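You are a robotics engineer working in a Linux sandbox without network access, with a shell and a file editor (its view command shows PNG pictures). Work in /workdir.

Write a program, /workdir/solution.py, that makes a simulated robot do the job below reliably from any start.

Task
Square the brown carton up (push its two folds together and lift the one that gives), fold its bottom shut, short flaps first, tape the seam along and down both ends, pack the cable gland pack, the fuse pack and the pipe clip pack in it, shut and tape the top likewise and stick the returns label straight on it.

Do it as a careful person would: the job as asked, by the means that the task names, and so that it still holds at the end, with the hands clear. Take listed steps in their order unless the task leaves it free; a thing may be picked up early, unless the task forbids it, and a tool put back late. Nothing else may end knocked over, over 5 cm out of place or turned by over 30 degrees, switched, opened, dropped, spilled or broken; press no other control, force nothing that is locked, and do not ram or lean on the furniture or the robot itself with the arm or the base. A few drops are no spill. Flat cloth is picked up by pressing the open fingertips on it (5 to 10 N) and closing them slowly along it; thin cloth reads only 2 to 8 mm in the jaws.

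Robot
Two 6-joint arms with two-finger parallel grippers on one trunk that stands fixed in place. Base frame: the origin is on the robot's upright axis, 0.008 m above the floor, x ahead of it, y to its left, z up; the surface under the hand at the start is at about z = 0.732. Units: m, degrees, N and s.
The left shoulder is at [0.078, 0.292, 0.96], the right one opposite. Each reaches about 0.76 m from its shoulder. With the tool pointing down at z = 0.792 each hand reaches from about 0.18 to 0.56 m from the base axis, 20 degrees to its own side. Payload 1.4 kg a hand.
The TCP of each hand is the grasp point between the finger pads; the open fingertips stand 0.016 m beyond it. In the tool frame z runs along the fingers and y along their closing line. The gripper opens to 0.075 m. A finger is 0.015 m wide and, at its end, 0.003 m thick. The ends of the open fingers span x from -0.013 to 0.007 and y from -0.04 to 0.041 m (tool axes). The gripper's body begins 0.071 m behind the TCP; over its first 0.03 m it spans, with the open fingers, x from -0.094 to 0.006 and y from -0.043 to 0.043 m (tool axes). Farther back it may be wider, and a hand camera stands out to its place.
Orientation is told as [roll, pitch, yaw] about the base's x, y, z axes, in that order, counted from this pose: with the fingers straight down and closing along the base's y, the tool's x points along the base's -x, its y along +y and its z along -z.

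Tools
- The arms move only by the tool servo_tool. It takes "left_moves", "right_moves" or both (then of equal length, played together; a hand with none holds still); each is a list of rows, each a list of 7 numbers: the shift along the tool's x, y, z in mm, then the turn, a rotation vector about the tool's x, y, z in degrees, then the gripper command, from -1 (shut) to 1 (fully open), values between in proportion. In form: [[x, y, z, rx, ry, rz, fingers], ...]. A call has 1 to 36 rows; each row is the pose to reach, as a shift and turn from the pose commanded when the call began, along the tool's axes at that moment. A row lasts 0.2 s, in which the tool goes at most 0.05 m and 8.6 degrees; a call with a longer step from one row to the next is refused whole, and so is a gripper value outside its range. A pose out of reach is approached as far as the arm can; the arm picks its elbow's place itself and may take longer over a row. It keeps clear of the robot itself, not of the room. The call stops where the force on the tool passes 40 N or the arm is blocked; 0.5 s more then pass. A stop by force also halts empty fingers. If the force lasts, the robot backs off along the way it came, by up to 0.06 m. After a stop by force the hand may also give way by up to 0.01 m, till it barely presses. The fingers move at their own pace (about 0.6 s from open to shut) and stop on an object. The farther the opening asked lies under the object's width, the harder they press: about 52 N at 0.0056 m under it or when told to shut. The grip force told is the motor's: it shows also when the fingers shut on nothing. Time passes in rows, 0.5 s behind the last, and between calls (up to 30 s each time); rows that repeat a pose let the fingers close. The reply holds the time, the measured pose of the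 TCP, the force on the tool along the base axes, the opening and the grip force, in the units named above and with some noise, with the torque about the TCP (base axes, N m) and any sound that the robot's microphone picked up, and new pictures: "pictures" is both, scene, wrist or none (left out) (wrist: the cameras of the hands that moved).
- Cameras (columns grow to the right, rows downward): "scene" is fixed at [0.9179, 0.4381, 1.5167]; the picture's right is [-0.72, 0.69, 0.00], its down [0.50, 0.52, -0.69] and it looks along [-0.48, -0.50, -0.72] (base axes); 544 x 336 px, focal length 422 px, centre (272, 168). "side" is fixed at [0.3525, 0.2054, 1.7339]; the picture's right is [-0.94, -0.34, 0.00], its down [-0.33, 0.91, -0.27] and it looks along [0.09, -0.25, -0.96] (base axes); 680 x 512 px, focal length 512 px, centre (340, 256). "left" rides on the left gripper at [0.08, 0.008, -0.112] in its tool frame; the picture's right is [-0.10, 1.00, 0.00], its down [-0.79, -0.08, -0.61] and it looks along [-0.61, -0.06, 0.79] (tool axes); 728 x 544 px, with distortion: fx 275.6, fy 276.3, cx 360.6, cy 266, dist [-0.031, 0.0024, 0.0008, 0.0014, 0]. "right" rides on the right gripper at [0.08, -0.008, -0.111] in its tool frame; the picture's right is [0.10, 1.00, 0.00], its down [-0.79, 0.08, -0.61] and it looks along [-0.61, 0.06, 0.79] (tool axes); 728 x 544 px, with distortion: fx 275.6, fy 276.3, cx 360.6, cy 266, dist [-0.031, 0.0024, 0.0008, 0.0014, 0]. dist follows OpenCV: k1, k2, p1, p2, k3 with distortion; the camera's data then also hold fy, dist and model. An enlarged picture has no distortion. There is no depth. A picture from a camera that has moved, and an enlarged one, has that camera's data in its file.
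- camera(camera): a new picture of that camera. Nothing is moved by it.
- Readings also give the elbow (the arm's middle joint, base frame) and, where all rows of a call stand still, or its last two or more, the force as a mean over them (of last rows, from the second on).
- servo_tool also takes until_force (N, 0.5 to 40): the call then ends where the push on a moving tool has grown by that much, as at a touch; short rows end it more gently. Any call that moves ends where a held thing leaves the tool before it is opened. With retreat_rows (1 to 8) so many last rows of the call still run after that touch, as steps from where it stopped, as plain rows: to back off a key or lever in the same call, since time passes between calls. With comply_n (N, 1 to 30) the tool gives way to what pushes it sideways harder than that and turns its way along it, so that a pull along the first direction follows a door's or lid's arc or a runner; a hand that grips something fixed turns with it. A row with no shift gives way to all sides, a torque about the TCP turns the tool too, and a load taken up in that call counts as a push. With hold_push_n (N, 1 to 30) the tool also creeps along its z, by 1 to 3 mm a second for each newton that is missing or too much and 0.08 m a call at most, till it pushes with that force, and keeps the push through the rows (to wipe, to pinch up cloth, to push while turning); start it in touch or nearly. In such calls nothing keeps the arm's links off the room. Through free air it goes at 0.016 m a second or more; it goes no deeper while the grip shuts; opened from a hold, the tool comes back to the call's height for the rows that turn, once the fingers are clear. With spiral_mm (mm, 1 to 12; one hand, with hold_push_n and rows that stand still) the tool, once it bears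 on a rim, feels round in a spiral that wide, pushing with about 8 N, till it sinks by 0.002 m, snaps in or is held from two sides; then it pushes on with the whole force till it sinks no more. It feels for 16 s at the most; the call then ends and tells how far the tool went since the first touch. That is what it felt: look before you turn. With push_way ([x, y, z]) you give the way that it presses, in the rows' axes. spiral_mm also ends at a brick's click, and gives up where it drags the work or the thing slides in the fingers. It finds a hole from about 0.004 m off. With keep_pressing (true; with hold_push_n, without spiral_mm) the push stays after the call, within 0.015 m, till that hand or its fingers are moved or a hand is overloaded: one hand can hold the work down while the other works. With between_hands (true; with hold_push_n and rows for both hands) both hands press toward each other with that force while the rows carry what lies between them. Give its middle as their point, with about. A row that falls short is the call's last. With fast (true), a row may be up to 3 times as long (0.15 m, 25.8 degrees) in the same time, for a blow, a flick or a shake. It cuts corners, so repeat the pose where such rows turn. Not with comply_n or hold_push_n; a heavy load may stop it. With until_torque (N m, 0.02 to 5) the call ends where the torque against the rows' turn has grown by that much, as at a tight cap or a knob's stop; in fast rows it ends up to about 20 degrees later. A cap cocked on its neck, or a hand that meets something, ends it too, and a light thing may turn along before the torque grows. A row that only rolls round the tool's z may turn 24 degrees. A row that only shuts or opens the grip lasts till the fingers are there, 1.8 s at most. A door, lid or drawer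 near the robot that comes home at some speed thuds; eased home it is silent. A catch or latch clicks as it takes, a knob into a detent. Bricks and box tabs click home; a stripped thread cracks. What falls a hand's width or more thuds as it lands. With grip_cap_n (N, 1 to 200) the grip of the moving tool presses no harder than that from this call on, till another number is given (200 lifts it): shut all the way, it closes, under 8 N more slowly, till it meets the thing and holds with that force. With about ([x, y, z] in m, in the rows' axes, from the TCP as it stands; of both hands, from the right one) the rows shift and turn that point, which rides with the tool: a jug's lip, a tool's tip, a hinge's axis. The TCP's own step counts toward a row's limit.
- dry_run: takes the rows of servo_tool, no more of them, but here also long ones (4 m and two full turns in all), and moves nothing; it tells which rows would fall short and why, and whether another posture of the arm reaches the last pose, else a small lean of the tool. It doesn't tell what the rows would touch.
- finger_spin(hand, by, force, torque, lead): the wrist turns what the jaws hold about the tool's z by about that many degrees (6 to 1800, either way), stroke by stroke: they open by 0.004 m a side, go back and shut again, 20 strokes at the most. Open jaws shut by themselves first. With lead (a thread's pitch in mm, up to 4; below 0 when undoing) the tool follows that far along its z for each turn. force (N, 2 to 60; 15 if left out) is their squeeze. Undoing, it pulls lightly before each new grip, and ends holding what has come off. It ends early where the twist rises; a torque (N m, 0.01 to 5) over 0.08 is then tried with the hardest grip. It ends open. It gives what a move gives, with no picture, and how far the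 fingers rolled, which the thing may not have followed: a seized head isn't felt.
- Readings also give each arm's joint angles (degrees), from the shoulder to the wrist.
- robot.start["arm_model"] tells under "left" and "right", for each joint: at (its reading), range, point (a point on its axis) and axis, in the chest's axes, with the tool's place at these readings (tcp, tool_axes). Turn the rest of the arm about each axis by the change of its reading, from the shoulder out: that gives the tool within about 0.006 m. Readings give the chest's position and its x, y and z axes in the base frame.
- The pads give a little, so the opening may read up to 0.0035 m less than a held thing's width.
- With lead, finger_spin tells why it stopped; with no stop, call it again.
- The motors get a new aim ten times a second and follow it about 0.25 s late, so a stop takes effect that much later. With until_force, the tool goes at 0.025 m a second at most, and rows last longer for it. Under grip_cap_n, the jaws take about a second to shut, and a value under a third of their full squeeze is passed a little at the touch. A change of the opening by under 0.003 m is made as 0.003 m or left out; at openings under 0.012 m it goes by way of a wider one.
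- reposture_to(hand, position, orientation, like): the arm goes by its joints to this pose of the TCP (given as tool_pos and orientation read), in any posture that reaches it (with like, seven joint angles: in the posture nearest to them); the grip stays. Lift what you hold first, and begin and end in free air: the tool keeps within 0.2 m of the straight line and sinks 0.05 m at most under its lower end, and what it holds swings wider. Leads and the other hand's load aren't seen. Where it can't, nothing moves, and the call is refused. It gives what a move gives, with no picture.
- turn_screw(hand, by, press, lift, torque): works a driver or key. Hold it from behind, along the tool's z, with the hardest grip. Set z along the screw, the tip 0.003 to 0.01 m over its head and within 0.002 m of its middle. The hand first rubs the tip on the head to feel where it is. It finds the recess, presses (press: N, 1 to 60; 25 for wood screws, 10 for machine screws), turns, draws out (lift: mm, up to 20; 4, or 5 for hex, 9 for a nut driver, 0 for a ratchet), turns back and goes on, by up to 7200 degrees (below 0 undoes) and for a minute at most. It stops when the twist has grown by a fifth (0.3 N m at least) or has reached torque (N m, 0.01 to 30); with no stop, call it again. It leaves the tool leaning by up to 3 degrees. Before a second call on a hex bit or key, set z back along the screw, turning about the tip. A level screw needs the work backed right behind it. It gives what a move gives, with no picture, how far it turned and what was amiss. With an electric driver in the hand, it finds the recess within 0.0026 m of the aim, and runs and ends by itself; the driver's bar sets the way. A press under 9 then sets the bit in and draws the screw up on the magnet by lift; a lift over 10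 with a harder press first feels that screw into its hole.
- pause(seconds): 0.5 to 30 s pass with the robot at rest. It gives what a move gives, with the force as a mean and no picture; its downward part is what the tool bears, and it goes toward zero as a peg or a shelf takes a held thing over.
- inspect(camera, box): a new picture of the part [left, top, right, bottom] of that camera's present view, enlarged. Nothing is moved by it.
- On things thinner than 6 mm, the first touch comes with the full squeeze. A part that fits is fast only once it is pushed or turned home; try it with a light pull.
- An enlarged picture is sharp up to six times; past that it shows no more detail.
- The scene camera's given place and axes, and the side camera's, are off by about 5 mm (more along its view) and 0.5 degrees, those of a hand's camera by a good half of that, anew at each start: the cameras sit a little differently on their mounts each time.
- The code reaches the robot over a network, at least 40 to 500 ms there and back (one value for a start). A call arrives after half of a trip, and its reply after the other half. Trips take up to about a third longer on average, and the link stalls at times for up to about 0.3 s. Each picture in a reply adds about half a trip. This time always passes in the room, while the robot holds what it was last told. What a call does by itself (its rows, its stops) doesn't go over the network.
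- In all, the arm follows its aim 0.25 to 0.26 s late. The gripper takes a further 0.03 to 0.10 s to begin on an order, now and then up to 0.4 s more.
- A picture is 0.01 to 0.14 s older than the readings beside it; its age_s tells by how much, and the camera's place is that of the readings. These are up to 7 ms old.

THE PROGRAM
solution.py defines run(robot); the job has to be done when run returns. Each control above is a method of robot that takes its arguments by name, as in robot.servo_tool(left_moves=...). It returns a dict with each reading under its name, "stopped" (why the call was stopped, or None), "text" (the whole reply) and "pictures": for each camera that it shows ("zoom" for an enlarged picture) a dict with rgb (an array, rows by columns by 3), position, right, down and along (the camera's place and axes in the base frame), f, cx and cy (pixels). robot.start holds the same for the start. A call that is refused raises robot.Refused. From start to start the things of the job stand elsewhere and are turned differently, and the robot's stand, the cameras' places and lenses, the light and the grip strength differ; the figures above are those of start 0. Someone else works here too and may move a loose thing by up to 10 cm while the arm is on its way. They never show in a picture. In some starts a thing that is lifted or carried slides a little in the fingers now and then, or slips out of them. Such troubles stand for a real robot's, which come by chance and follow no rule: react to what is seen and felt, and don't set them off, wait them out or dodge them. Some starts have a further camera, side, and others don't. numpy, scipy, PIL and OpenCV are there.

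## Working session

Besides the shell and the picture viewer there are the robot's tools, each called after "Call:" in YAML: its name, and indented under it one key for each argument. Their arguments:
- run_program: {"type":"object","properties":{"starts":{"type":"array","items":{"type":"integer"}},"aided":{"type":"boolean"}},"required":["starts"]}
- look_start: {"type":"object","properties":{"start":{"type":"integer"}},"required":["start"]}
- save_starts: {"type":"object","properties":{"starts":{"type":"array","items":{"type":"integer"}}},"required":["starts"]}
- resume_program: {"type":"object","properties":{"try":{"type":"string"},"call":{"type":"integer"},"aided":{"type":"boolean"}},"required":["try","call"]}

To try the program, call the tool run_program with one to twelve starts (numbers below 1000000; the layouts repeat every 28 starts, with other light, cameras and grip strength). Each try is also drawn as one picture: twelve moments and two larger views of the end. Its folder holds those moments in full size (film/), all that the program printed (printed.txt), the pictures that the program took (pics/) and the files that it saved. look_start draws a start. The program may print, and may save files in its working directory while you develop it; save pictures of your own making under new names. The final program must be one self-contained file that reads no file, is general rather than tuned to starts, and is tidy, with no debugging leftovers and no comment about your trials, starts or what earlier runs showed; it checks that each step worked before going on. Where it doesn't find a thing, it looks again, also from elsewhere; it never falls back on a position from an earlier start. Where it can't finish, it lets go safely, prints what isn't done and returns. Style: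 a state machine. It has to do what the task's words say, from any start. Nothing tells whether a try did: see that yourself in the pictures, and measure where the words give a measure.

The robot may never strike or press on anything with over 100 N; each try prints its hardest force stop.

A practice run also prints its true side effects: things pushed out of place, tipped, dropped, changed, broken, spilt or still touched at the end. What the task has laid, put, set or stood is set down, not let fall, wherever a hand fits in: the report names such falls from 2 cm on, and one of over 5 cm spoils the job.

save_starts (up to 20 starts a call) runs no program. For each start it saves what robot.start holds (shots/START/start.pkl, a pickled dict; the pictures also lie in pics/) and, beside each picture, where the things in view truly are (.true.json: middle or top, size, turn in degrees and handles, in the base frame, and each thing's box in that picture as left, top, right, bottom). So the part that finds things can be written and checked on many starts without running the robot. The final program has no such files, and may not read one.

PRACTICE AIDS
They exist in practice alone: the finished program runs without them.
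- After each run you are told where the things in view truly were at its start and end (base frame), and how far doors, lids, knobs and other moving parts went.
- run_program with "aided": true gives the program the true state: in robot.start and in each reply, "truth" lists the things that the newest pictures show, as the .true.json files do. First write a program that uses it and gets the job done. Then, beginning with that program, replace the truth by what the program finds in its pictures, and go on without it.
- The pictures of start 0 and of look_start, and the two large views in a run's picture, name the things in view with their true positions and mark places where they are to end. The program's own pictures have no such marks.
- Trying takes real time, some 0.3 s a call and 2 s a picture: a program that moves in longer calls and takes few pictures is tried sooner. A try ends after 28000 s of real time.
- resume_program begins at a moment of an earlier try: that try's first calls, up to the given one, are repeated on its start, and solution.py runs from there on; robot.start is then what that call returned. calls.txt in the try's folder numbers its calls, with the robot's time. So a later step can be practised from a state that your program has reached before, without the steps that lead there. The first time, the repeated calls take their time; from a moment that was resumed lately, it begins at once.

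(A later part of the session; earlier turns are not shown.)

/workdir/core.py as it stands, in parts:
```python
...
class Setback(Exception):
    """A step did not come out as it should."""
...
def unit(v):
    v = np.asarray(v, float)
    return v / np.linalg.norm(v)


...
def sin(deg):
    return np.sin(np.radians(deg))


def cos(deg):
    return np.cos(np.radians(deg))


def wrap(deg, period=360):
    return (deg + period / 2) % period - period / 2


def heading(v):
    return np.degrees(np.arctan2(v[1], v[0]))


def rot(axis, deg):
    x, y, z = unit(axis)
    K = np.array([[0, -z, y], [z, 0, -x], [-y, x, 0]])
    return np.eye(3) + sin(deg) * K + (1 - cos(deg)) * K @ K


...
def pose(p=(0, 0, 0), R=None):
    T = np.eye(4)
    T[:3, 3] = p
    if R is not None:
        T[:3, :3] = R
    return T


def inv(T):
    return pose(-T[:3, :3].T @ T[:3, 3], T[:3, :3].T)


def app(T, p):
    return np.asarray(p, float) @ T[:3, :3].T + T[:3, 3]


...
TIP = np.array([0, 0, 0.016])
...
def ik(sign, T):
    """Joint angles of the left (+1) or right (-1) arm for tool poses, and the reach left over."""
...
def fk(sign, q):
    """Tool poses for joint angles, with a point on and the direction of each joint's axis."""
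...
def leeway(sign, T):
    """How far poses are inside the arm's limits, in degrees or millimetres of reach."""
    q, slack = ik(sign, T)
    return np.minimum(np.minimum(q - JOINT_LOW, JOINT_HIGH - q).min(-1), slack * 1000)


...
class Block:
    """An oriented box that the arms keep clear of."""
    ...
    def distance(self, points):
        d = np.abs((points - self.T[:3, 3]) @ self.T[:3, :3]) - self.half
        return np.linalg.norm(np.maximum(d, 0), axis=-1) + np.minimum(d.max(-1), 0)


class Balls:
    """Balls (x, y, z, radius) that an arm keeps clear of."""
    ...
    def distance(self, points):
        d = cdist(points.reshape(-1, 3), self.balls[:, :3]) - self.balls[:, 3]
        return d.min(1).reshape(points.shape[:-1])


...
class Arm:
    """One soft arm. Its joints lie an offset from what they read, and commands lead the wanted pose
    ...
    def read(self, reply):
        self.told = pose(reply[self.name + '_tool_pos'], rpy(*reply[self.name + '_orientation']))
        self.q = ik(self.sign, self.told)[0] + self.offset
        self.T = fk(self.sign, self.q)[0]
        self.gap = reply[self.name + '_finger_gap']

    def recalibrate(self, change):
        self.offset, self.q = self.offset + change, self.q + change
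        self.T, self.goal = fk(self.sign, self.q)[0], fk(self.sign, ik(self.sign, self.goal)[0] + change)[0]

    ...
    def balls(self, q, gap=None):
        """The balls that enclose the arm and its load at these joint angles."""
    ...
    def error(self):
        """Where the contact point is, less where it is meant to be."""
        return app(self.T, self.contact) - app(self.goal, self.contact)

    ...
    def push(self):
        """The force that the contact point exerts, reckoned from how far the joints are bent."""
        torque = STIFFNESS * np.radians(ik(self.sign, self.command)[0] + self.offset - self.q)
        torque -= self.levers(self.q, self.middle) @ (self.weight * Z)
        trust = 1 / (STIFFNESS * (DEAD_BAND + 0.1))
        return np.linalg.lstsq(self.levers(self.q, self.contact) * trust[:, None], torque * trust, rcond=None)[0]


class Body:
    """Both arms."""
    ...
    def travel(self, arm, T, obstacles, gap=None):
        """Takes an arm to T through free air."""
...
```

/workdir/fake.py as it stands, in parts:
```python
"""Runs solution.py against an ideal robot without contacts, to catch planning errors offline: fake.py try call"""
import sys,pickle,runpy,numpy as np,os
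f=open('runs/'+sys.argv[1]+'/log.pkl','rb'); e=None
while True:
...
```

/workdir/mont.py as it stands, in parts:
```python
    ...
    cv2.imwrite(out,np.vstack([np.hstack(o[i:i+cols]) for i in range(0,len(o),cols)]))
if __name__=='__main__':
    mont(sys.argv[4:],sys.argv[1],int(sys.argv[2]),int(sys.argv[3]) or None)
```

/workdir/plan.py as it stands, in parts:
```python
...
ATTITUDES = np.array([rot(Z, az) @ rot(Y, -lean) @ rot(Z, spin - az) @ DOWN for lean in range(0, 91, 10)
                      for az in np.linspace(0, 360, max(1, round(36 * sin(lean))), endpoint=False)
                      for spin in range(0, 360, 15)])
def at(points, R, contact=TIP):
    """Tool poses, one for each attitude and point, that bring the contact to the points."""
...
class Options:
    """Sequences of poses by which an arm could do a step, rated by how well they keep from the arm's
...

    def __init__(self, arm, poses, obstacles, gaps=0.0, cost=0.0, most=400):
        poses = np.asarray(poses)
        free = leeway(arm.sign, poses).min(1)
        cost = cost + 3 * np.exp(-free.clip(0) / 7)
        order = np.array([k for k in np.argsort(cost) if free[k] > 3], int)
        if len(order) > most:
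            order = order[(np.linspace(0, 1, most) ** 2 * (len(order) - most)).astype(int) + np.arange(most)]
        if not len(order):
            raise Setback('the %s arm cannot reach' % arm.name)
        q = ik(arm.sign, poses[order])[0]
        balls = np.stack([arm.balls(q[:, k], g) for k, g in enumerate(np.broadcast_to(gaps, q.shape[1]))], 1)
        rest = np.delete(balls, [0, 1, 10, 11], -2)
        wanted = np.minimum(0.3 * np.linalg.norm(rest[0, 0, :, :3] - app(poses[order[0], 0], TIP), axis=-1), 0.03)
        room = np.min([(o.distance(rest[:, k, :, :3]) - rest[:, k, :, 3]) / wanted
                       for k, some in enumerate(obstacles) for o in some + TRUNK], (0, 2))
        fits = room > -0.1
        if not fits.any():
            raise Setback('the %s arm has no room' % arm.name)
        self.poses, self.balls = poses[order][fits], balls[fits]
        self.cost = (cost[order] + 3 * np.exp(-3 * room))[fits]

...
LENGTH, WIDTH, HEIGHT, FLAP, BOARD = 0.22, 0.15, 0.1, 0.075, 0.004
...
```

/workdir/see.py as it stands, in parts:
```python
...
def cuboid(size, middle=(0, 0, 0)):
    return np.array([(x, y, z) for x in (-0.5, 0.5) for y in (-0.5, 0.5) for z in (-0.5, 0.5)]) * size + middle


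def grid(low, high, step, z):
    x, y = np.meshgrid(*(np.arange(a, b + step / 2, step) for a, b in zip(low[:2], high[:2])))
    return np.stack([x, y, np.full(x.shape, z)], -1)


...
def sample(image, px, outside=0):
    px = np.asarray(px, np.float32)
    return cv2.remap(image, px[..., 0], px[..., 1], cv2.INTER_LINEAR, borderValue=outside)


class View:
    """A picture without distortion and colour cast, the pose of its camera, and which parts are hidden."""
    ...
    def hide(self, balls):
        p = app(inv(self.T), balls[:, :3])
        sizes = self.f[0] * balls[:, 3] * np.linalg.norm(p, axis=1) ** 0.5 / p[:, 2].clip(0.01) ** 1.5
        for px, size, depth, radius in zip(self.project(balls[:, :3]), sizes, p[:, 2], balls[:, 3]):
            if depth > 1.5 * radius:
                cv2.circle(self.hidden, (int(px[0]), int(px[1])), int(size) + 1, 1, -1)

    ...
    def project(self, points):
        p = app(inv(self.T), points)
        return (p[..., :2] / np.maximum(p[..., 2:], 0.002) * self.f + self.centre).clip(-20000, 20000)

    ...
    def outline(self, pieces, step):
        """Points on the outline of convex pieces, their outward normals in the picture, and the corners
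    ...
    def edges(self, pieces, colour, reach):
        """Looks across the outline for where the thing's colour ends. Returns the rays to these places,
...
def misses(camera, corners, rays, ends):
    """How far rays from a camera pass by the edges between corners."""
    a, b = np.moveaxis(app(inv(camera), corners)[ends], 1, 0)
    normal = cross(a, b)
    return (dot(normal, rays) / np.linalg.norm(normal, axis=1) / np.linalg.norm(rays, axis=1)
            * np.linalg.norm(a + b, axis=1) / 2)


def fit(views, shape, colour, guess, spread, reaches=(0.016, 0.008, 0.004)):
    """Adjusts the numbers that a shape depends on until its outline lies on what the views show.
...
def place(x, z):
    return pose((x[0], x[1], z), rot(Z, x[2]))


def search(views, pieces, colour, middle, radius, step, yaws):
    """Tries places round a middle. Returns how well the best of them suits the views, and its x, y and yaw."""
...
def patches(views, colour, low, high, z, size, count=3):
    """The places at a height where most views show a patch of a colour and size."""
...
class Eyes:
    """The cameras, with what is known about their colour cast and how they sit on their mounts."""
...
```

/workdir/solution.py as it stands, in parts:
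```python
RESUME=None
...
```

```bash
cd /workdir && cat > room.py <<'EOF'


# ---------------------------------------------------------------- the things on the table

def tube(angle, low=-0.1255, high=0.1255):
    """The four walls with their flaps straight, at an angle between the walls."""
    across = 0.075 * np.array([cos(angle), sin(angle), 0])
    pieces = []
    for s in (1, -1):
        pieces.append(cuboid((LENGTH, BOARD, high - low), (0, s * BOARD / 2, (low + high) / 2)) + s * across)
        short = cuboid((WIDTH, BOARD, high - low - 0.007), (0, -s * BOARD / 2, (low + high) / 2))
        pieces.append(short @ rot(Z, angle).T + s * 0.11 * X)
    return pieces


def disc(radius, z):
    return np.array([(radius * cos(a), radius * sin(a), z) for a in range(0, 360, 18)])


class Thing:
    """Something that stands on the table: the pieces of it that show a colour, the box that encloses it,
    and the stretch of table and the turns in which it is looked for."""

    def __init__(self, name, colour, pieces, size, middle, region, yaws):
        self.name, self.colour, self.pieces, self.region, self.yaws = name, colour, pieces, region, yaws
        self.size, self.middle = np.array(size), np.array([*middle, size[2] / 2])
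        self.T = None

    def block(self, T=None):
        return Block(self.T if T is None else T, self.size, self.middle)

    def refine(self, views, z, guess, reaches=(0.016, 0.008, 0.004)):
        x, share = fit(views, lambda x: [app(place(x, z), piece) for piece in self.pieces], self.colour, guess,
                       (0.02, 0.02, 10), reaches)
        return share, place(x, z)

    def candidates(self, views, z, region):
        corners = np.concatenate(self.pieces)
        extent = np.sqrt(np.ptp(corners[:, 0]) * np.ptp(corners[:, 1]))
        step = 0.02 if extent > 0.2 else 0.008
        spots = patches(views, self.colour, *region, z + min(0.08, 0.9 * corners[:, 2].max()), extent)
        radius = 5 * step + np.linalg.norm(self.middle[:2]) * 1.5
        return sorted((search(views, self.pieces, self.colour, np.array([*spot[:2], z]), radius, step, self.yaws)
                       for spot in spots), key=lambda found: -found[0])

    def find(self, views, z, enough=0.55):
        """Looks for the thing where it was last, then anywhere. Returns whether it was found."""
        tries = []
        if self.T is not None:
            tries.append(self.refine(views, z, [*self.T[:2, 3], heading(self.T[:, 0])]))
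        if not tries or tries[0][0] < 0.8:
            tries += [self.refine(views, z, x) for _, x in self.candidates(views, z, self.region)[:1]]
        share, T = max(tries, key=lambda found: found[0], default=(0, None))
        if share > enough:
            self.T = T
        return share > enough


LEFT_PART, MIDDLE_PART = ((0.1, -0.25), (0.9, 0.65)), ((0.25, -0.45), (0.7, 0.2))
RIGHT_PART, BACK_PART = ((0.1, -0.85), (0.85, -0.2)), ((0.45, -0.5), (1.0, 0.45))
FLAT = pose((0, 0, 0.0066), rot(X, 90))
LABEL_HEIGHT = 0.0755


class Room:
    """The table and what stands on it."""

    def __init__(self):
        self.z, self.edge = 0.74, None
        self.flat = Thing('carton', 'brown', [app(FLAT, piece) for piece in tube(2)], (0.37, 0.25, 0.013), (0, 0),
                          MIDDLE_PART, range(-170, 1, 10))
        self.gun = Thing('tape gun', 'blue', [disc(0.036, 0.055), cuboid((0.126, 0.022, 0.03), (-0.123, -0.02, 0.029))],
                         (0.307, 0.125, 0.058), (-0.038, -0.01), RIGHT_PART, range(-60, 121, 8))
        self.label = Thing('returns label', 'white', [cuboid((0.076, 0.114, 0.0002), (0, 0, LABEL_HEIGHT))],
                           (0.12, 0.118, 0.075), (0, 0.026), LEFT_PART, range(-180, 0, 10))
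        self.leaflet = Thing('leaflet', 'white', [cuboid((0.42, 0.002, 0.31), (0, 0, 0.155)) @ rot(X, -32).T],
                             (0.42, 0.193, 0.265), (0, 0.0965), BACK_PART, range(-140, -39, 5))
        self.packs = [Thing(name, colour, [cuboid(size, (0, 0, size[2] / 2))], size, (0, 0), LEFT_PART, range(0, 180, 12))
                      for name, colour, size in (('cable gland pack', 'yellow', (0.1, 0.054, 0.04)),
                                                 ('fuse pack', 'green', (0.078, 0.054, 0.02)),
                                                 ('pipe clip pack', 'red', (0.095, 0.05, 0.038)))]

    def around(self, *without):
        """What the arms have to keep clear of, apart from the carton."""
        blocks = [Block(pose((0.5, 0, self.z - 0.1)), (2, 3, 0.2)),
                  Block(self.leaflet.T @ pose(R=rot(X, -32)), (0.42, 0.1, 0.31), (0, 0.05, 0.155))]
        if self.label not in without:
            blocks.append(Block(self.label.T, (0.076, 0.114, 0.002), (0, 0, LABEL_HEIGHT)))
        loose = [thing for thing in [self.gun] + self.packs if thing not in without and thing.T is not None]
        return blocks + [thing.block() for thing in [self.label] + loose]

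    def find_edge(self, views):
        """Finds the table's front edge, as a frame whose x points onto the table."""
        spots = grid((0, -0.7), (0.8, 0.6), 0.005, self.z)
        light, seen = np.moveaxis([view.read('light', spots) for view in views], 1, 0)
        light = np.ma.median(np.ma.masked_array(light, seen == 0), 0).filled(np.nan).astype(np.float32)
        light[self.flat.block().distance(spots) < 0.01] = np.nan
        lines = grid((0.08, -0.55), (0.55, 0.45), 0.005, 0)
        best = (0, 0, 0)
        for turn in range(-45, 46):
            outer, inner = (sample(light, (((lines + d * X) @ rot(Z, turn).T - spots[0, 0]) / 0.005), np.nan)
                            for d in (-0.01, 0.01))
            score = np.nansum(np.clip(outer - inner, -0.04, 0.04), 0)
            best = max(best, (score.max(), lines[0, score.argmax(), 0], turn))
        self.edge = pose(R=rot(Z, best[2])) @ pose((best[1], 0, self.z))

    def inset(self, points):
        """How far points are from the table's front edge."""
        return app(inv(self.edge), points)[..., 0]


# ---------------------------------------------------------------- calibration

def nudge(x):
    return pose(x[:3], Rotation.from_rotvec(x[3:], degrees=True).as_matrix())


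Shot = namedtuple('Shot', 'camera q view')


def calibrate(shots, pieces, guess):
    """Finds the joint offsets and camera mounts under which all shots show the flat carton in one place.
    Returns them with that place (x, y, yaw, z), and corrects the shots' views."""
    signs, cameras = {'left': 1, 'right': -1}, sorted({shot.camera for shot in shots})
    spread = np.array([1.5] * 12 + [0.004, 0.004, 0.005, 0.4, 0.4, 0.4] * len(cameras) + [0.05, 0.05, 10, 0.01])
    x = start = np.r_[np.zeros(len(spread) - 4), guess]
    seats = [shot.view.T if shot.q is None else inv(fk(signs[shot.camera], shot.q)[0]) @ shot.view.T for shot in shots]

    def unpack(x):
        offsets = dict(zip(signs, x[:12].reshape(2, 6)))
        mounts = {camera: nudge(v) for camera, v in zip(cameras, x[12:-4].reshape(-1, 6))}
        tools = [pose() if shot.q is None else fk(signs[shot.camera], shot.q + offsets[shot.camera])[0] for shot in shots]
        poses = [tool @ seat @ mounts[shot.camera] for shot, tool, seat in zip(shots, tools, seats)]
        return offsets, mounts, poses, [app(place(x[-4:], x[-1]), piece) for piece in pieces]

    def match(view, placed, reaches):
        def shape(v):
            return [app(view.T @ nudge(v) @ inv(view.T), piece) for piece in placed]

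        v, share = fit([view], shape, 'brown', np.zeros(6), [0.02] * 3 + [6] * 3, reaches)
        rays, ends, _ = view.edges(shape(v), 'brown', 0.004)
        good = (np.abs(misses(view.T, np.concatenate(shape(v)), rays, ends)) < 0.002) & (share > 0.6)
        return rays[good], ends[good]

    def off(x):
        poses, placed = unpack(x)[2:]
        return np.concatenate([misses(T, np.concatenate(placed), *seen) for T, seen in zip(poses, found)])

    for reaches in ((0.04, 0.02, 0.008, 0.004), (0.01, 0.004)):
        found = [match(shot.view, unpack(x)[3], reaches) for shot in shots]
        x = least_squares(lambda x: np.r_[np.arcsinh(off(x) / 0.003), (x - start) / spread], x, x_scale=spread, max_nfev=15).x
        for shot, T in zip(shots, unpack(x)[2]):
            shot.view.T = T
    if np.mean([len(rays) > 0 for rays, _ in found]) < 0.75 or np.percentile(np.abs(off(x)), 90) > 0.004:
        raise Setback('the pictures do not agree on where the carton lies')
    return *unpack(x)[:2], x[-4:]
EOF
cat > job0.py <<'EOF'


# ---------------------------------------------------------------- the job

LENS, GAZE = np.array([0.08, 0, -0.112]), unit([-0.36, 0, 0.93])
REST = np.array([0, -8, 98, 76, 90, 0.0])


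class Looking:
    """Finding things, and the first two states of the job."""

    def __init__(self, robot):
        self.body = Body(robot)
        self.left, self.right = self.body.arms
        self.eyes = Eyes(self.body)
        self.room = Room()

    def lookouts(self, arm, point, distances, obstacles, steep=0.55, most=400):
        """Poses from which an arm's camera looks down at a point."""
        R = ATTITUDES[(ATTITUDES @ GAZE)[:, 2] < -steep]
        poses = np.concatenate([at(point, R, LENS + d * GAZE) for d in distances])
        far = np.abs(ik(arm.sign, poses[:, 0])[0] - arm.q).mean(1)
        other = self.body.other(arm)
        return Options(arm, poses, [obstacles + [Balls(other.balls(other.q))]], arm.gap, far / most * 10, most, touch=False)

    def rest(self, arm, obstacles, swing=0):
        self.body.travel(arm, fk(arm.sign, REST + [swing, 0, 0, 0, 0, 0])[0], obstacles, 0)

    def survey(self):
        """Finds the flat carton and the leaflet roughly."""
        room, views = self.room, [self.eyes.view(camera) for camera in self.eyes.fixed]
        air = [Block(pose((0.5, 0, room.z)), (2, 3, 0.24))]
        for swing in (10, -15):
            for arm in self.body.arms[::-1]:
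                self.rest(arm, air, swing)
            views += [self.eyes.view(arm.name) for arm in self.body.arms]
            found = [thing.candidates(views, room.z, thing.region) for thing in (room.flat, room.leaflet)]
            if all(some and some[0][0] > 0.2 for some in found):
                room.flat.T, room.leaflet.T = (place(some[0][1], room.z) for some in found)
                return self.measure
        raise Setback('the carton is not to be seen')

    def measure(self):
        """Calibrates arms and cameras on the flat carton and finds everything else in the same pictures."""
        room, body, eyes = self.room, self.body, self.eyes
        middle = room.flat.T[:3, 3]
        air = [Block(pose((0.5, 0, room.z)), (2, 3, 0.19)),
               Block(room.leaflet.T @ pose(R=rot(X, -32)), (0.48, 0.14, 0.36), (0, 0.04, 0.17))]
        shots = [Shot(camera, None, eyes.view(camera)) for camera in eyes.fixed]
        for arm in body.arms:
            options = self.lookouts(arm, middle, (0.33, 0.41), air, most=4000)
            poses = options.poses[options.cost < options.cost.min() + 0.9, 0]
            q, chosen = ik(arm.sign, poses)[0], [0]
            while len(chosen) < 9:
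                chosen.append(cdist(q / q.std(0), q[chosen] / q.std(0)).min(1).argmax())
            while chosen:
                body.travel(arm, poses[chosen.pop(np.abs(q[chosen] - arm.q).max(1).argmin())], air, 0)
                shots.append(Shot(arm.name, arm.q, eyes.view(arm.name)))
            for swing in (15, -20):
                self.rest(arm, air, swing)
                shots.append(Shot(arm.name, arm.q, eyes.view(arm.name)))
        offsets, mounts, x = calibrate(shots, room.flat.pieces, [*middle[:2], heading(room.flat.T[:, 0]), room.z])
        for arm in body.arms:
            arm.recalibrate(offsets[arm.name])
        for camera, mount in mounts.items():
            eyes.mounts[camera] = eyes.mounts[camera] @ mount
        views, room.z = [shot.view for shot in shots], x[3]

        def slots(T):
            points = np.array([[(x, y, 0.012) for x in np.linspace(-0.039, -0.031, 9)] for y in (-0.11, -0.08, 0.08, 0.11)])
            readings = [view.read('light', app(T, points)) for view in views]
            return np.mean(np.concatenate([np.ptp(light, axis=1)[seen.all(1)] for light, seen in readings]))

        room.flat.T = max((place(x + [0, 0, turn, 0], room.z) for turn in (0, 180)), key=slots)
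        room.find_edge(views)
        room.leaflet.find(views, room.z, 0.2)
        for thing in [room.gun, room.label] + room.packs:
            if not thing.find(views, room.z, 0.4):
                self.seek(thing, air)
        return self.lay_out

    def seek(self, thing, obstacles):
        """Looks over a thing's part of the table from several places."""
        arm = self.right if thing is self.room.gun else self.left
        for x, y in ((0.5, 0.3), (0.35, 0.5), (0.65, 0.5), (0.7, 0.1), (0.3, 0.1)):
            point = np.array([x, y if arm is self.left else -0.2 - y, self.room.z])
            self.body.travel(arm, self.lookouts(arm, point, (0.33, 0.41, 0.5), obstacles).best().poses[0], obstacles, 0)
            if thing.find([self.eyes.view(arm.name)], self.room.z):
                return
        raise Setback('the %s is not to be seen' % thing.name)
EOF
cat > job9.py <<'EOF'


class Job(STEPS):
    """The state machine. Each state is a method that returns the next one."""

    def run(self, state):
        while state:
            state = self.enter(state)

    def enter(self, state):
        return state()


def run(robot):
    job = Job(robot)
    job.run(job.survey)
EOF
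python3 - <<'EOF'
s=open('plan.py').read()
s=s.replace("def __init__(self, arm, poses, obstacles, gaps=0.0, cost=0.0, most=400):","def __init__(self, arm, poses, obstacles, gaps=0.0, cost=0.0, most=400, touch=True):")
s=s.replace("""        rest = np.delete(balls, [0, 1, 10, 11], -2)
        wanted = np.minimum(0.3 * np.linalg.norm(rest[0, 0, :, :3] - app(poses[order[0], 0], TIP), axis=-1), 0.03)
""","""        rest = np.delete(balls, [0, 1, 10, 11], -2) if touch else balls
        wanted = np.linalg.norm(rest[0, 0, :, :3] - app(poses[order[0], 0], TIP), axis=-1)
        wanted = np.clip(0.3 * wanted, 0.005 if touch else 0.02, 0.03)
""")
open('plan.py','w').write(s)
EOF
cat > dev.py <<'EOF'


# ================================================================ development harness (not part of the final program)
import pickle, io, time, traceback
np.set_printoptions(precision=3, suppress=True, linewidth=160)
_G = globals(); _print = print; _log = _pk = None
def print(*a): _print(*a, file=_log, flush=True)
def fmt(v, k=1): return ','.join(f'{x * k:.0f}' for x in v)
class D: n = 0; truth = {}; fresh = {}; job = None; o = None; pics = 0; t0 = time.time(); views = []
class Counted:
    def __init__(s, r): s.r = r; s.start = r.start; s.Refused = r.Refused
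    def __getattr__(s, name):
        def call(**kw):
            D.n += 1
            return getattr(s.r, name)(**kw)
        return call
class Pk(pickle.Pickler):
    def persistent_id(s, o):
        if isinstance(o, Counted): return 'robot'
        if isinstance(o, type) and _G.get(o.__name__) is o: return o.__name__
def dumps(o):
    f = io.BytesIO(); Pk(f).dump(o); return f.getvalue()
def loads(b, robot=None):
    u = pickle.Unpickler(io.BytesIO(b)); u.persistent_load = lambda n: robot if n == 'robot' else _G[n]; return u.load()
def _vget(v):
    d = dict(v.__dict__, colours={}); d['rgb'] = cv2.imencode('.jpg', (v.rgb / v.gains).clip(0, 255).round().astype('u1'), [1, 97, 7, 0x111111])[1]; d['hidden'] = cv2.imencode('.png', v.hidden)[1]; return d
def _vset(v, d):
    v.__dict__.update(d); v.rgb = cv2.imdecode(d['rgb'], 1).astype('f4') * v.gains; v.hidden = cv2.imdecode(d['hidden'], 0)
View.__getstate__, View.__setstate__ = _vget, _vset
def patch(cls):
    def deco(f):
        old = getattr(cls, f.__name__); setattr(cls, f.__name__, lambda s, *a, **k: f(old, s, *a, **k)); return _G.get(f.__name__)
    return deco
def record(kind, **k): pickle.dump((kind, D.n, dumps(dict(k, truth=D.truth, fresh=list(D.fresh)))), _pk); _pk.flush()
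def carton_text():
    c = D.fresh.get('brown carton')
    d = {''.join(w[0] for w in n.split()[2:]): t['now'] for n, t in D.fresh.items() if 'now' in t}
    w = d.get('lw', d.get('rw', 180 - d.get('bw', 999)))
    return 'wall %.0f ' % w + ' '.join(f'{k}={v:.0f}' for k, v in sorted(d.items()) if k[-1] == 'f' and abs(v) > 1.5) + (' @%s y%.0f t%.0f' % (fmt(c['centre'], 1000), c['yaw'], c['tilt']) if c else '')
def arm_text(a): return f"{a.name[0]} {fmt(app(a.T, a.contact), 1000)} e {fmt(a.error(), 1000)} F {fmt(a.push())} g {a.gap * 1000:.0f}"
def hooks():
    @patch(Body)
    def take(old, s, o):
        D.fresh = {t['name']: t for t in o.get('truth') or []}; D.truth.update(D.fresh); D.o = o
        if o.get('stopped'): print('!STOP', D.n, o['stopped'][:150])
        for k in o:
            if 'out of reach' in k: print('!SHORT', D.n, k[:5], str(o[k])[-90:])
        h = re.findall('heard: (.*)', o.get('text', ''))
        if h and h != ['rip']: print('!SOUND', D.n, h)
        return old(s, o) if 'left_tool_pos' in o else o
    @patch(Body)
    def play(old, s, rows, options):
        for arm in rows[0]:
            T = np.array([r[arm][0] for r in rows]); T = T[leeway(arm.sign, T).argmin()]
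            if leeway(arm.sign, T) < 0.01: print('!reach', D.n + 1, arm.name, ik(arm.sign, T)[0].round(0))
        r = old(s, rows, options)
        who = [f for f in traceback.extract_stack() if f.name not in ('play', '<lambda>', 'move', 'go')][-1]
        print(' ', D.n, who.name, ' | '.join(arm_text(a) for a in rows[0]), '#', carton_text(), 'rip' * ('heard: rip' in D.o.get('text', '')))
        record('move', arms=s.arms); return r
    @patch(Eyes)
    def view(old, s, camera, box=None):
        v = old(s, camera, box); v.n = D.n; record('view', view=v, camera=camera, arms=s.body.arms); return v
    @patch(Job)
    def enter(old, s, state):
        record('state', job=s, state=state.__name__); print('=', D.n, state.__name__, '%.0fs' % (time.time() - D.t0), carton_text())
        if state.__name__ in UNTIL and D.n > (RESUME or {'n': 0})['n']:
            UNTIL.remove(state.__name__)
            if state.__name__ not in UNTIL: return None
        try: return old(s, state)
        except Setback as e:
            print('!SETBACK', D.n, e, [f.name + ':%d' % f.lineno for f in traceback.extract_tb(e.__traceback__) if f.name not in ('enter', '<lambda>')]); raise
def run(robot):
    global _log, _pk
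    _log, _pk = open('log.txt', 'w'), open('log.pkl', 'wb'); hooks(); robot = Counted(robot)
    if RESUME:
        e = loads(RESUME['state'], robot); job, state, D.n, D.truth = e['job'], RESUME.get('as') or e['state'], RESUME['n'], e['truth']
    else: job, state = Job(robot), 'survey'
    D.job = job; job.body.take(robot.start)
    try: job.run(getattr(job, state))
    except Setback: pass
    except Exception: print('!CRASH', traceback.format_exc())
    print('= end', D.n, '%.0fs' % (time.time() - D.t0), carton_text())
EOF
cat > mk.py <<'EOF'
"""mk.py [until=state,..] [try state[#k]] [as=state] [extra.py ..] | final"""
import sys,pickle,glob,re
def source():
    s=''.join(open(f).read() for f in ['core.py','plan.py','see.py','room.py']+sorted(glob.glob('step?.py'))+sorted(glob.glob('job?.py')))
    return s.replace('STEPS',re.findall(r'^class (\w+)',s.split('class Job(')[0],re.M)[-1])
def records(run):
    f=open('runs/'+run+'/log.pkl','rb')
    while True:
        try: yield pickle.load(f)
        except EOFError: return
if __name__=='__main__':
    A=sys.argv[1:]
    if A==['final']: open('solution.py','w').write(source()); sys.exit()
    kw=dict(a.split('=') for a in A if '=' in a); rest=[a for a in A if '=' not in a and not a.endswith('.py')]; res=None
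    if rest:
        ns=[int(l.split()[1]) for l in open('runs/%s/log.txt'%rest[0]) if l.startswith('= ') and l.split()[2]==rest[1].split('#')[0]]
        n=ns[int((rest[1]+'#0').split('#')[1])]; res={'n':n,'state':[b for k,m,b in records(rest[0]) if k=='state' and m==n and rest[1].split('#')[0].encode() in b][0],'as':kw.get('as')}; print('resume',rest[0],n)
    open('solution.py','w').write(source()+'\nRESUME=%r\nUNTIL=%r\n'%(res,kw.get('until','').split(','))+''.join(open(f).read() for f in ['dev.py']+[a for a in A if a.endswith('.py')]))
EOF
cat > ld.py <<'EOF'
import mk,sys,glob
exec(compile(mk.source()+open('dev.py').read(),'solution.py','exec')); print=_print
def load(run,kind): return [(n,loads(b)) for k,n,b in mk.records(run) if k==kind]
def state(run,name,k=0): return [e for n,e in load(run,'state') if e['state']==name][k]
def draw(v,*shapes,w=None):
    im=(v.rgb*(1-0.4*v.hidden[...,None]*[0,1,0])).clip(0,255).astype('u1')[...,::-1].copy()
    for pieces,c in zip(shapes,[(0,255,0),(0,0,255),(255,0,255)]*9):
        for p in v.project(v.outline(pieces,0.006)[0]): cv2.circle(im,(int(p[0]+.5),int(p[1]+.5)),1,c,-1)
    return im
def sheet(ims,cols,w):
    h=w*3//4; o=[]
    for i in ims:
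        k=min(w/i.shape[1],h/i.shape[0]); i=cv2.resize(i,None,fx=k,fy=k,interpolation=cv2.INTER_AREA)[:h,:w]; c=np.zeros((h,w,3),'u1'); c[:i.shape[0],:i.shape[1]]=i; o.append(c)
    o+=[o[0]*0]*(-len(o)%cols); cv2.imwrite('v/m.png',np.vstack([np.hstack(o[i:i+cols]) for i in range(0,len(o),cols)]))
def true_pose(name,T):
    t=T[{'carton':'brown carton','tape gun':'blue tape gun'}.get(name,name)]; R=rot(Z,t['yaw'])
    p=np.array(t['centre'])+R@{'carton':[.075,0,0],'tape gun':[.038,.003,0],'leaflet':[0,-.0965,0]}.get(name,[0,0,0]); p[2]=T['fuse pack']['foot_top_z'][0]
    return pose(p,R)
EOF
cat > t.py <<'EOF'
exec(open('ld.py').read()); import json
for s in list(range(28)):
    T={t['name']:t for f in glob.glob(f'shots/{s}/pics/*.true.json') for t in json.load(open(f))['things']}
    d=pickle.load(open(f'shots/{s}/start.pkl','rb')); room=Room(); A=[Arm(n,d) for n in ('left','right')]; t0=time.time()
    V={c:View(p) for c,p in d['pictures'].items() if c!='side' or s%2}
    for v in V.values():
        for a in A: v.hide(a.balls(a.q))
    o=[]
    for th in [room.flat,room.leaflet,room.gun,room.label]+room.packs:
        c=th.candidates(list(V.values()),.74,th.region)
        if not c: o.append('--'); continue
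        try: P=true_pose(th.name,T); o.append('%.2f %3.0f %3.0f'%(c[0][0],1000*np.linalg.norm(P[:2,3]-c[0][1][:2]),wrap(c[0][1][2]-heading(P[:,0]),180)))
        except KeyError: o.append('%.2f (%s)'%(c[0][0],fmt(c[0][1]*[100,100,1])))
    print(s,' | '.join(o),'%.0fs'%(time.time()-t0))
EOF
python3 t.py
```

```text
0 0.85  16   2 | 0.76 (71,-14,-105) | 0.59  31   4 | 0.59   2   7 | 0.50   3   5 | 0.67   1  -2 | 0.74   2  -3 3s
1 0.45  29  -4 | 0.55 (74,-6,-85) | 0.30 (68,-48,12) | 0.64  13  -4 | 0.66   5  -7 | 0.34   3  -1 | 0.80  16  -2 3s
2 0.90  13  -3 | 0.37 (73,-25,-95) | 0.54 (42,-52,-12) | 0.42   8   5 | 0.66   3   1 | 0.75  11  -3 | 0.54  11   8 2s
3 0.83   8  -3 | 0.67 (70,-29,-95) | 0.50 (48,-61,12) | 0.62   9   3 | 0.48  12   6 | 0.56   4   5 | 0.60   9   4 3s
4 0.74  11  -1 | 0.42 (92,-72,-100) | 0.65 (50,-52,-4) | 0.70   8  -3 | 0.55  14  -4 | 0.89  17   3 | 0.52  15   6 2s
5 0.65   6   1 | 0.47 (78,-26,-80) | 0.47 (61,-44,20) | 0.54   7   0 | 0.74   6  -5 | 0.65   8   7 | 0.61   9  -2 3s
6 0.62  24  -6 | 0.41 (83,-10,-85) | 0.31 (65,-35,36) | 0.67  14   3 | 0.71  10   0 | 0.64   9  -6 | 0.62  19  -9 2s
7 0.85   8   2 | 0.58 (67,-19,-85) | 0.39 (54,-53,12) | 0.66   4   0 | 0.54   3   4 | 0.65   6   1 | 0.41  23   6 3s
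8 0.69  18  -2 | 0.54 (51,-34,-120) | 0.39 (22,-60,-36) | 0.49  10   6 | 0.44   8   0 | 0.41  11   3 | 0.41   8  -5 2s
9 0.87   8   2 | 0.57 (72,-2,-80) | 0.22 (62,-42,-4) | 0.51   3   2 | 0.47  12   4 | 0.45   7  -5 | 0.43  15   7 3s
10 0.75  17  -4 | 0.39 (70,-27,-90) | 0.29 (52,-56,68) | 0.61  16   2 | 0.64   8   7 | 0.53  11   5 | 0.62  12   2 2s
11 0.94   5   2 | 0.56 (70,-12,-85) | 0.81 (51,-43,4) | 0.80   1   1 | 0.72   2  -3 | 0.59   7   1 | 0.56   7  -4 3s
12 0.62  21   7 | 0.66 (66,1,-95) | 0.47 (66,-38,28) | 0.66  13   0 | 0.56  11   1 | 0.65   7   4 | 0.44   7   4 2s
13 0.65  11   1 | 0.64 (74,-11,-75) | 0.40 (60,-45,4) | 0.44  16  -2 | 0.51   4   5 | 0.47  10   2 | 0.45   9  -1 3s
14 0.90   9   2 | 0.55 (68,-20,-95) | 0.45 (58,-60,28) | 0.45  39  -2 | 0.55   9  -2 | 0.57  11   1 | 0.60   6  -1 2s
15 0.77  14   1 | 0.65 (68,-10,-90) | 0.46 (57,-52,36) | 0.43   4  -7 | 0.82   2   6 | 0.58   4  -1 | 0.49  15  -6 3s
16 0.85   3   1 | 0.55 (79,-13,-90) | 0.29 (57,-58,92) | 0.75  12  -1 | 0.50   7  -2 | 0.51   9  21 | 0.60   6  -7 2s
17 0.75   5   3 | 0.66 (82,-9,-95) | 0.54 (63,-34,36) | 0.63   8   3 | 0.39  11   0 | 0.49   8   2 | 0.56   6  -2 3s
18 0.87 (47,-17,-100) | 0.59 (71,-25,-105) | 0.39 (43,-54,4) | 0.79  11   2 | 0.52   6  -2 | 0.62   7  -4 | 0.67  22   6 2s
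19 0.84   4   3 | 0.63  11  -3 | 0.63 (64,-48,28) | 0.53   9   1 | 0.75   6  -3 | 0.67   5  -3 | 0.66   8  -3 3s
20 0.61   4  -2 | 0.40 (69,18,-75) | 0.32 (62,-27,44) | 0.44 416  84 | 0.51  25   7 | 0.33  18   8 | 0.36  20  -1 3s
21 0.74   2  -1 | 0.55 (69,0,-105) | 0.70 (62,-41,-4) | 0.48   6   2 | 0.50   6  -4 | 0.38   8   6 | 0.49   4   0 3s
22 0.90  12   3 | 0.42 (68,0,-100) | 0.70 (64,-44,36) | 0.38 445  87 | 0.62  13  -5 | 0.49  14   4 | 0.47  14  -2 2s
23 0.76   8   1 | 0.54 (69,-5,-90) | 0.47 (49,-40,12) | 0.39   6  -2 | 0.57   3   2 | 0.36  26  14 | 0.41   9   1 3s
24 0.49  14  -5 | 0.39 (73,-29,-100) | 0.66  29   8 | 0.32 342  59 | 0.37  35   6 | 0.38  32  -1 | 0.51  41 -15 3s
25 0.65  16   2 | 0.55 (67,-30,-100) | 0.71 (45,-64,28) | 0.60  21   1 | 0.50  32   2 | 0.46   5   1 | 0.56  17   0 3s
26 0.87  22  -2 | 0.62 (66,-25,-90) | 0.68 (48,-63,-4) | 0.51  26  -1 | 0.61  25   3 | 0.53  49   0 | 0.52  29   0 3s
27 0.24  13   5 | 0.23 (80,-41,-90) | 0.72 (52,-64,-4) | 0.34 784  -4 | 0.50   5  -1 | 0.76   3   2 | 0.70   4   4 3s
```

```bash
cd /workdir && cat > job1.py <<'EOF'


class Squaring(Looking):
    def lay_out(self):
        return None
EOF
python3 mk.py until=lay_out
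```

```text
(no output)
```

Call:
run_program:
  starts: [8,20,24,27]
  aided: true

```text
start 8: the program ran to its end; ended at 64 s after 43 calls; force stops 0; side effects: none; picture: runs/064_start8/film.png
truly, at the start (base frame, m): brown carton middle [0.317, -0.051, 0.751], turned -118.0 degrees; cable gland pack middle [0.399, 0.15, 0.77], turned -132.0 degrees; brown carton inside top [0.278, -0.031, 0.828], turned -118.0 degrees; fuse pack middle [0.568, 0.184, 0.76], turned 9.0 degrees; pipe clip pack middle [0.551, 0.062, 0.769], turned -115.0 degrees; returns label middle [0.646, -0.006, 0.825], turned -126.0 degrees; brown carton left bottom flap middle [0.258, 0.019, 0.758], turned to 0.0 degrees (shut 90.0, open 0.0); brown carton left wall middle [0.333, -0.02, 0.758], turned to 2.0 degrees (shut 90.0, open 0.0); brown carton front bottom flap middle [0.238, -0.01, 0.751], turned to 0.0 degrees (shut 90.0, open 0.0); brown carton back wall middle [0.248, -0.184, 0.76], turned to 178.0 degrees (shut 90.0, open 0.0); brown carton back bottom flap middle [0.169, -0.143, 0.76], turned to 0.0 degrees (shut 90.0, open 0.0); brown carton back top flap middle [0.326, -0.225, 0.76], turned to 0.0 degrees (shut 90.0, open 0.0); brown carton left top flap middle [0.409, -0.06, 0.758], turned to 0.0 degrees (shut 90.0, open 0.0); brown carton front top flap middle [0.396, -0.093, 0.751], turned to 0.0 degrees (shut 90.0, open 0.0); label feeder middle [0.667, -0.022, 0.787], turned -126.0 degrees
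truly, at the end (base frame, m): brown carton middle [0.317, -0.051, 0.751], turned -118.0 degrees; cable gland pack middle [0.399, 0.15, 0.77], turned -132.0 degrees; brown carton inside top [0.278, -0.031, 0.828], turned -118.0 degrees; fuse pack middle [0.568, 0.184, 0.76], turned 9.0 degrees; pipe clip pack middle [0.551, 0.062, 0.769], turned -115.0 degrees; returns label middle [0.646, -0.006, 0.825], turned -126.0 degrees; brown carton back bottom flap middle [0.169, -0.143, 0.76], turned to 0.0 degrees (shut 90.0, open 0.0); brown carton back wall middle [0.248, -0.184, 0.76], turned to 178.0 degrees (shut 90.0, open 0.0); brown carton back top flap middle [0.326, -0.225, 0.76], turned to 0.0 degrees (shut 90.0, open 0.0); brown carton front bottom flap middle [0.238, -0.01, 0.751], turned to 0.0 degrees (shut 90.0, open 0.0); brown carton left bottom flap middle [0.258, 0.019, 0.758], turned to 0.0 degrees (shut 90.0, open 0.0); brown carton left wall middle [0.333, -0.02, 0.758], turned to 2.0 degrees (shut 90.0, open 0.0); brown carton front top flap middle [0.396, -0.093, 0.751], turned to 0.0 degrees (shut 90.0, open 0.0); brown carton left top flap middle [0.409, -0.06, 0.758], turned to 0.0 degrees (shut 90.0, open 0.0)
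truly, parts that move: brown carton left bottom flap turns from 90 (shut) to 0 (open) degrees: 0 at the start, 0 to 0 on the way, 0 at the end; brown carton left wall turns from 90 (shut) to 0 (open) degrees: 2 at the start, 2 to 2 on the way, 2 at the end; brown carton front bottom flap turns from 90 (shut) to 0 (open) degrees: 0 at the start, 0 to 0 on the way, 0 at the end; brown carton back wall turns from 90 (shut) to 0 (open) degrees: 178 at the start, 178 to 178 on the way, 178 at the end; brown carton back bottom flap turns from 90 (shut) to 0 (open) degrees: 0 at the start, 0 to 0 on the way, 0 at the end; brown carton back top flap turns from 90 (shut) to 0 (open) degrees: 0 at the start, 0 to 0 on the way, 0 at the end; brown carton left top flap turns from 90 (shut) to 0 (open) degrees: 0 at the start, 0 to 0 on the way, 0 at the end; brown carton front top flap turns from 90 (shut) to 0 (open) degrees: 0 at the start, 0 to 0 on the way, 0 at the end

start 20: the program ran to its end; ended at 75 s after 52 calls; force stops 0; side effects: none; picture: runs/064_start20/film.png
truly, at the start (base frame, m): brown carton middle [0.435, -0.019, 0.749], turned -68.0 degrees; cable gland pack middle [0.222, 0.295, 0.767], turned 113.0 degrees; brown carton inside top [0.394, -0.036, 0.826], turned -68.0 degrees; fuse pack middle [0.321, 0.326, 0.757], turned 40.0 degrees; pipe clip pack middle [0.415, 0.523, 0.766], turned 49.0 degrees; returns label middle [0.495, 0.363, 0.822], turned -74.0 degrees; brown carton left bottom flap middle [0.343, -0.019, 0.755], turned to 0.0 degrees (shut 90.0, open 0.0); brown carton front bottom flap middle [0.353, -0.053, 0.749], turned to 0.0 degrees (shut 90.0, open 0.0); brown carton left wall middle [0.422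, 0.013, 0.755], turned to 2.0 degrees (shut 90.0, open 0.0); label feeder middle [0.52, 0.37, 0.785], turned -74.0 degrees; brown carton left top flap middle [0.5, 0.046, 0.755], turned to 0.0 degrees (shut 90.0, open 0.0); brown carton back bottom flap middle [0.41, -0.191, 0.758], turned to 0.0 degrees (shut 90.0, open 0.0); brown carton front top flap middle [0.517, 0.015, 0.749], turned to 0.0 degrees (shut 90.0, open 0.0); brown carton back wall middle [0.492, -0.158, 0.758], turned to 178.0 degrees (shut 90.0, open 0.0); brown carton right bottom flap middle [0.427, -0.222, 0.752], turned to -0.0 degrees (shut 90.0, open 0.0); brown carton back top flap middle [0.574, -0.124, 0.758], turned to 0.0 degrees (shut 90.0, open 0.0)
truly, at the end (base frame, m): brown carton middle [0.435, -0.019, 0.749], turned -68.0 degrees; cable gland pack middle [0.222, 0.295, 0.767], turned 113.0 degrees; brown carton inside top [0.394, -0.036, 0.826], turned -68.0 degrees; fuse pack middle [0.321, 0.326, 0.757], turned 40.0 degrees; pipe clip pack middle [0.415, 0.523, 0.766], turned 49.0 degrees; returns label middle [0.495, 0.363, 0.822], turned -74.0 degrees; label feeder middle [0.52, 0.37, 0.785], turned -74.0 degrees; brown carton right bottom flap middle [0.427, -0.222, 0.752], turned to -0.0 degrees (shut 90.0, open 0.0); brown carton back bottom flap middle [0.41, -0.191, 0.758], turned to 0.0 degrees (shut 90.0, open 0.0); brown carton back wall middle [0.492, -0.158, 0.758], turned to 178.0 degrees (shut 90.0, open 0.0); blue tape gun middle [0.59, -0.335, 0.776], turned 30.0 degrees; brown carton front bottom flap middle [0.353, -0.053, 0.749], turned to 0.0 degrees (shut 90.0, open 0.0)
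truly, parts that move: brown carton left bottom flap turns from 90 (shut) to 0 (open) degrees: 0 at the start, 0 to 0 on the way, 0 at the end; brown carton front bottom flap turns from 90 (shut) to 0 (open) degrees: 0 at the start, 0 to 0 on the way, 0 at the end; brown carton left wall turns from 90 (shut) to 0 (open) degrees: 2 at the start, 2 to 2 on the way, 2 at the end; brown carton left top flap turns from 90 (shut) to 0 (open) degrees: 0 at the start, 0 to 0 on the way, 0 at the end; brown carton back bottom flap turns from 90 (shut) to 0 (open) degrees: 0 at the start, 0 to 0 on the way, 0 at the end; brown carton front top flap turns from 90 (shut) to 0 (open) degrees: 0 at the start, 0 to 0 on the way, 0 at the end; brown carton back wall turns from 90 (shut) to 0 (open) degrees: 178 at the start, 178 to 178 on the way, 178 at the end; brown carton right bottom flap turns from 90 (shut) to 0 (open) degrees: -0 at the start, -0 to -0 on the way, -0 at the end

start 24: the program ran to its end; ended at 89 s after 52 calls; force stops 0; side effects: none; picture: runs/064_start24/film.png
truly, at the start (base frame, m): brown carton middle [0.454, -0.152, 0.75], turned -105.0 degrees; cable gland pack middle [0.397, 0.109, 0.768], turned 42.0 degrees; brown carton inside top [0.41, -0.141, 0.827], turned -105.0 degrees; fuse pack middle [0.518, 0.081, 0.758], turned -155.0 degrees; pipe clip pack middle [0.602, 0.24, 0.767], turned 135.0 degrees; returns label middle [0.697, 0.076, 0.823], turned -109.0 degrees; brown carton front bottom flap middle [0.368, -0.13, 0.75], turned to 0.0 degrees (shut 90.0, open 0.0); brown carton back bottom flap middle [0.329, -0.275, 0.759], turned to 0.0 degrees (shut 90.0, open 0.0); brown carton left bottom flap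 middle [0.38, -0.097, 0.757], turned to 0.0 degrees (shut 90.0, open 0.0); brown carton back wall middle [0.415, -0.297, 0.759], turned to 178.0 degrees (shut 90.0, open 0.0); brown carton left wall middle [0.463, -0.119, 0.757], turned to 2.0 degrees (shut 90.0, open 0.0); brown carton front top flap middle [0.539, -0.175, 0.75], turned to 0.0 degrees (shut 90.0, open 0.0); brown carton back top flap middle [0.501, -0.32, 0.759], turned to 0.0 degrees (shut 90.0, open 0.0); brown carton left top flap middle [0.545, -0.14, 0.757], turned to 0.0 degrees (shut 90.0, open 0.0); blue tape gun middle [0.47, -0.522, 0.777], turned -20.0 degrees
truly, at the end (base frame, m): brown carton middle [0.454, -0.152, 0.75], turned -105.0 degrees; cable gland pack middle [0.397, 0.109, 0.768], turned 42.0 degrees; brown carton inside top [0.41, -0.141, 0.827], turned -105.0 degrees; fuse pack middle [0.518, 0.081, 0.758], turned -155.0 degrees; pipe clip pack middle [0.602, 0.24, 0.767], turned 135.0 degrees; returns label middle [0.697, 0.076, 0.823], turned -109.0 degrees; brown carton back bottom flap middle [0.329, -0.275, 0.759], turned to 0.0 degrees (shut 90.0, open 0.0); brown carton back wall middle [0.415, -0.297, 0.759], turned to 178.0 degrees (shut 90.0, open 0.0); brown carton back top flap middle [0.501, -0.32, 0.759], turned to 0.0 degrees (shut 90.0, open 0.0); blue tape gun middle [0.47, -0.522, 0.777], turned -20.0 degrees; brown carton front bottom flap middle [0.368, -0.13, 0.75], turned to 0.0 degrees (shut 90.0, open 0.0); brown carton left bottom flap middle [0.38, -0.097, 0.757], turned to 0.0 degrees (shut 90.0, open 0.0); brown carton left wall middle [0.463, -0.119, 0.757], turned to 2.0 degrees (shut 90.0, open 0.0); brown carton front top flap middle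 [0.539, -0.175, 0.75], turned to 0.0 degrees (shut 90.0, open 0.0)
truly, parts that move: brown carton front bottom flap turns from 90 (shut) to 0 (open) degrees: 0 at the start, 0 to 0 on the way, 0 at the end; brown carton back bottom flap turns from 90 (shut) to 0 (open) degrees: 0 at the start, 0 to 0 on the way, 0 at the end; brown carton left bottom flap turns from 90 (shut) to 0 (open) degrees: 0 at the start, 0 to 0 on the way, 0 at the end; brown carton back wall turns from 90 (shut) to 0 (open) degrees: 178 at the start, 178 to 178 on the way, 178 at the end; brown carton left wall turns from 90 (shut) to 0 (open) degrees: 2 at the start, 2 to 2 on the way, 2 at the end; brown carton front top flap turns from 90 (shut) to 0 (open) degrees: 0 at the start, 0 to 0 on the way, 0 at the end; brown carton back top flap turns from 90 (shut) to 0 (open) degrees: 0 at the start, 0 to 0 on the way, 0 at the end; brown carton left top flap turns from 90 (shut) to 0 (open) degrees: 0 at the start, 0 to 0 on the way, 0 at the end

start 27: the program ran to its end; ended at 8 s after 10 calls; force stops 0; side effects: none; picture: runs/064_start27/film.png
truly, at the start (base frame, m): brown carton middle [0.542, -0.238, 0.752], turned -95.0 degrees; cable gland pack middle [0.532, -0.008, 0.77], turned -179.0 degrees; brown carton inside top [0.498, -0.233, 0.828], turned -95.0 degrees; fuse pack middle [0.696, 0.016, 0.76], turned 58.0 degrees; pipe clip pack middle [0.721, 0.153, 0.769], turned 104.0 degrees; returns label middle [0.78, -0.043, 0.825], turned -106.0 degrees; brown carton front bottom flap middle [0.454, -0.229, 0.752], turned to 0.0 degrees (shut 90.0, open 0.0); brown carton left bottom flap middle [0.461, -0.194, 0.758], turned to 0.0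 degrees (shut 90.0, open 0.0); brown carton back bottom flap middle [0.439, -0.378, 0.761], turned to 0.0 degrees (shut 90.0, open 0.0); brown carton left wall middle [0.545, -0.203, 0.758], turned to 2.0 degrees (shut 90.0, open 0.0); brown carton back wall middle [0.528, -0.387, 0.761], turned to 178.0 degrees (shut 90.0, open 0.0); brown carton left top flap middle [0.63, -0.211, 0.758], turned to 0.0 degrees (shut 90.0, open 0.0); brown carton front top flap middle [0.631, -0.246, 0.752], turned to 0.0 degrees (shut 90.0, open 0.0); brown carton back top flap middle [0.616, -0.395, 0.761], turned to 0.0 degrees (shut 90.0, open 0.0)
truly, at the end (base frame, m): brown carton middle [0.542, -0.238, 0.752], turned -95.0 degrees; cable gland pack middle [0.532, -0.008, 0.77], turned -179.0 degrees; brown carton inside top [0.498, -0.233, 0.828], turned -95.0 degrees; fuse pack middle [0.696, 0.016, 0.76], turned 58.0 degrees; pipe clip pack middle [0.721, 0.153, 0.769], turned 104.0 degrees; returns label middle [0.78, -0.043, 0.825], turned -106.0 degrees; brown carton back bottom flap middle [0.439, -0.378, 0.761], turned to 0.0 degrees (shut 90.0, open 0.0); brown carton right bottom flap middle [0.44, -0.414, 0.754], turned to -0.0 degrees (shut 90.0, open 0.0); brown carton front bottom flap middle [0.454, -0.229, 0.752], turned to 0.0 degrees (shut 90.0, open 0.0); brown carton back wall middle [0.528, -0.387, 0.761], turned to 178.0 degrees (shut 90.0, open 0.0); brown carton left bottom flap middle [0.461, -0.194, 0.758], turned to 0.0 degrees (shut 90.0, open 0.0); brown carton left wall middle [0.545, -0.203, 0.758], turned to 2.0 degrees (shut 90.0, open 0.0); brown carton back top flap middle [0.616, -0.395, 0.761], turned to 0.0 degrees (shut 90.0, open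 0.0); blue tape gun middle [0.486, -0.641, 0.779], turned -6.0 degrees
truly, parts that move: brown carton front bottom flap turns from 90 (shut) to 0 (open) degrees: 0 at the start, 0 to 0 on the way, 0 at the end; brown carton left bottom flap turns from 90 (shut) to 0 (open) degrees: 0 at the start, 0 to 0 on the way, 0 at the end; brown carton back bottom flap turns from 90 (shut) to 0 (open) degrees: 0 at the start, 0 to 0 on the way, 0 at the end; brown carton left wall turns from 90 (shut) to 0 (open) degrees: 2 at the start, 2 to 2 on the way, 2 at the end; brown carton back wall turns from 90 (shut) to 0 (open) degrees: 178 at the start, 178 to 178 on the way, 178 at the end; brown carton left top flap turns from 90 (shut) to 0 (open) degrees: 0 at the start, 0 to 0 on the way, 0 at the end; brown carton front top flap turns from 90 (shut) to 0 (open) degrees: 0 at the start, 0 to 0 on the way, 0 at the end; brown carton back top flap turns from 90 (shut) to 0 (open) degrees: 0 at the start, 0 to 0 on the way, 0 at the end
```

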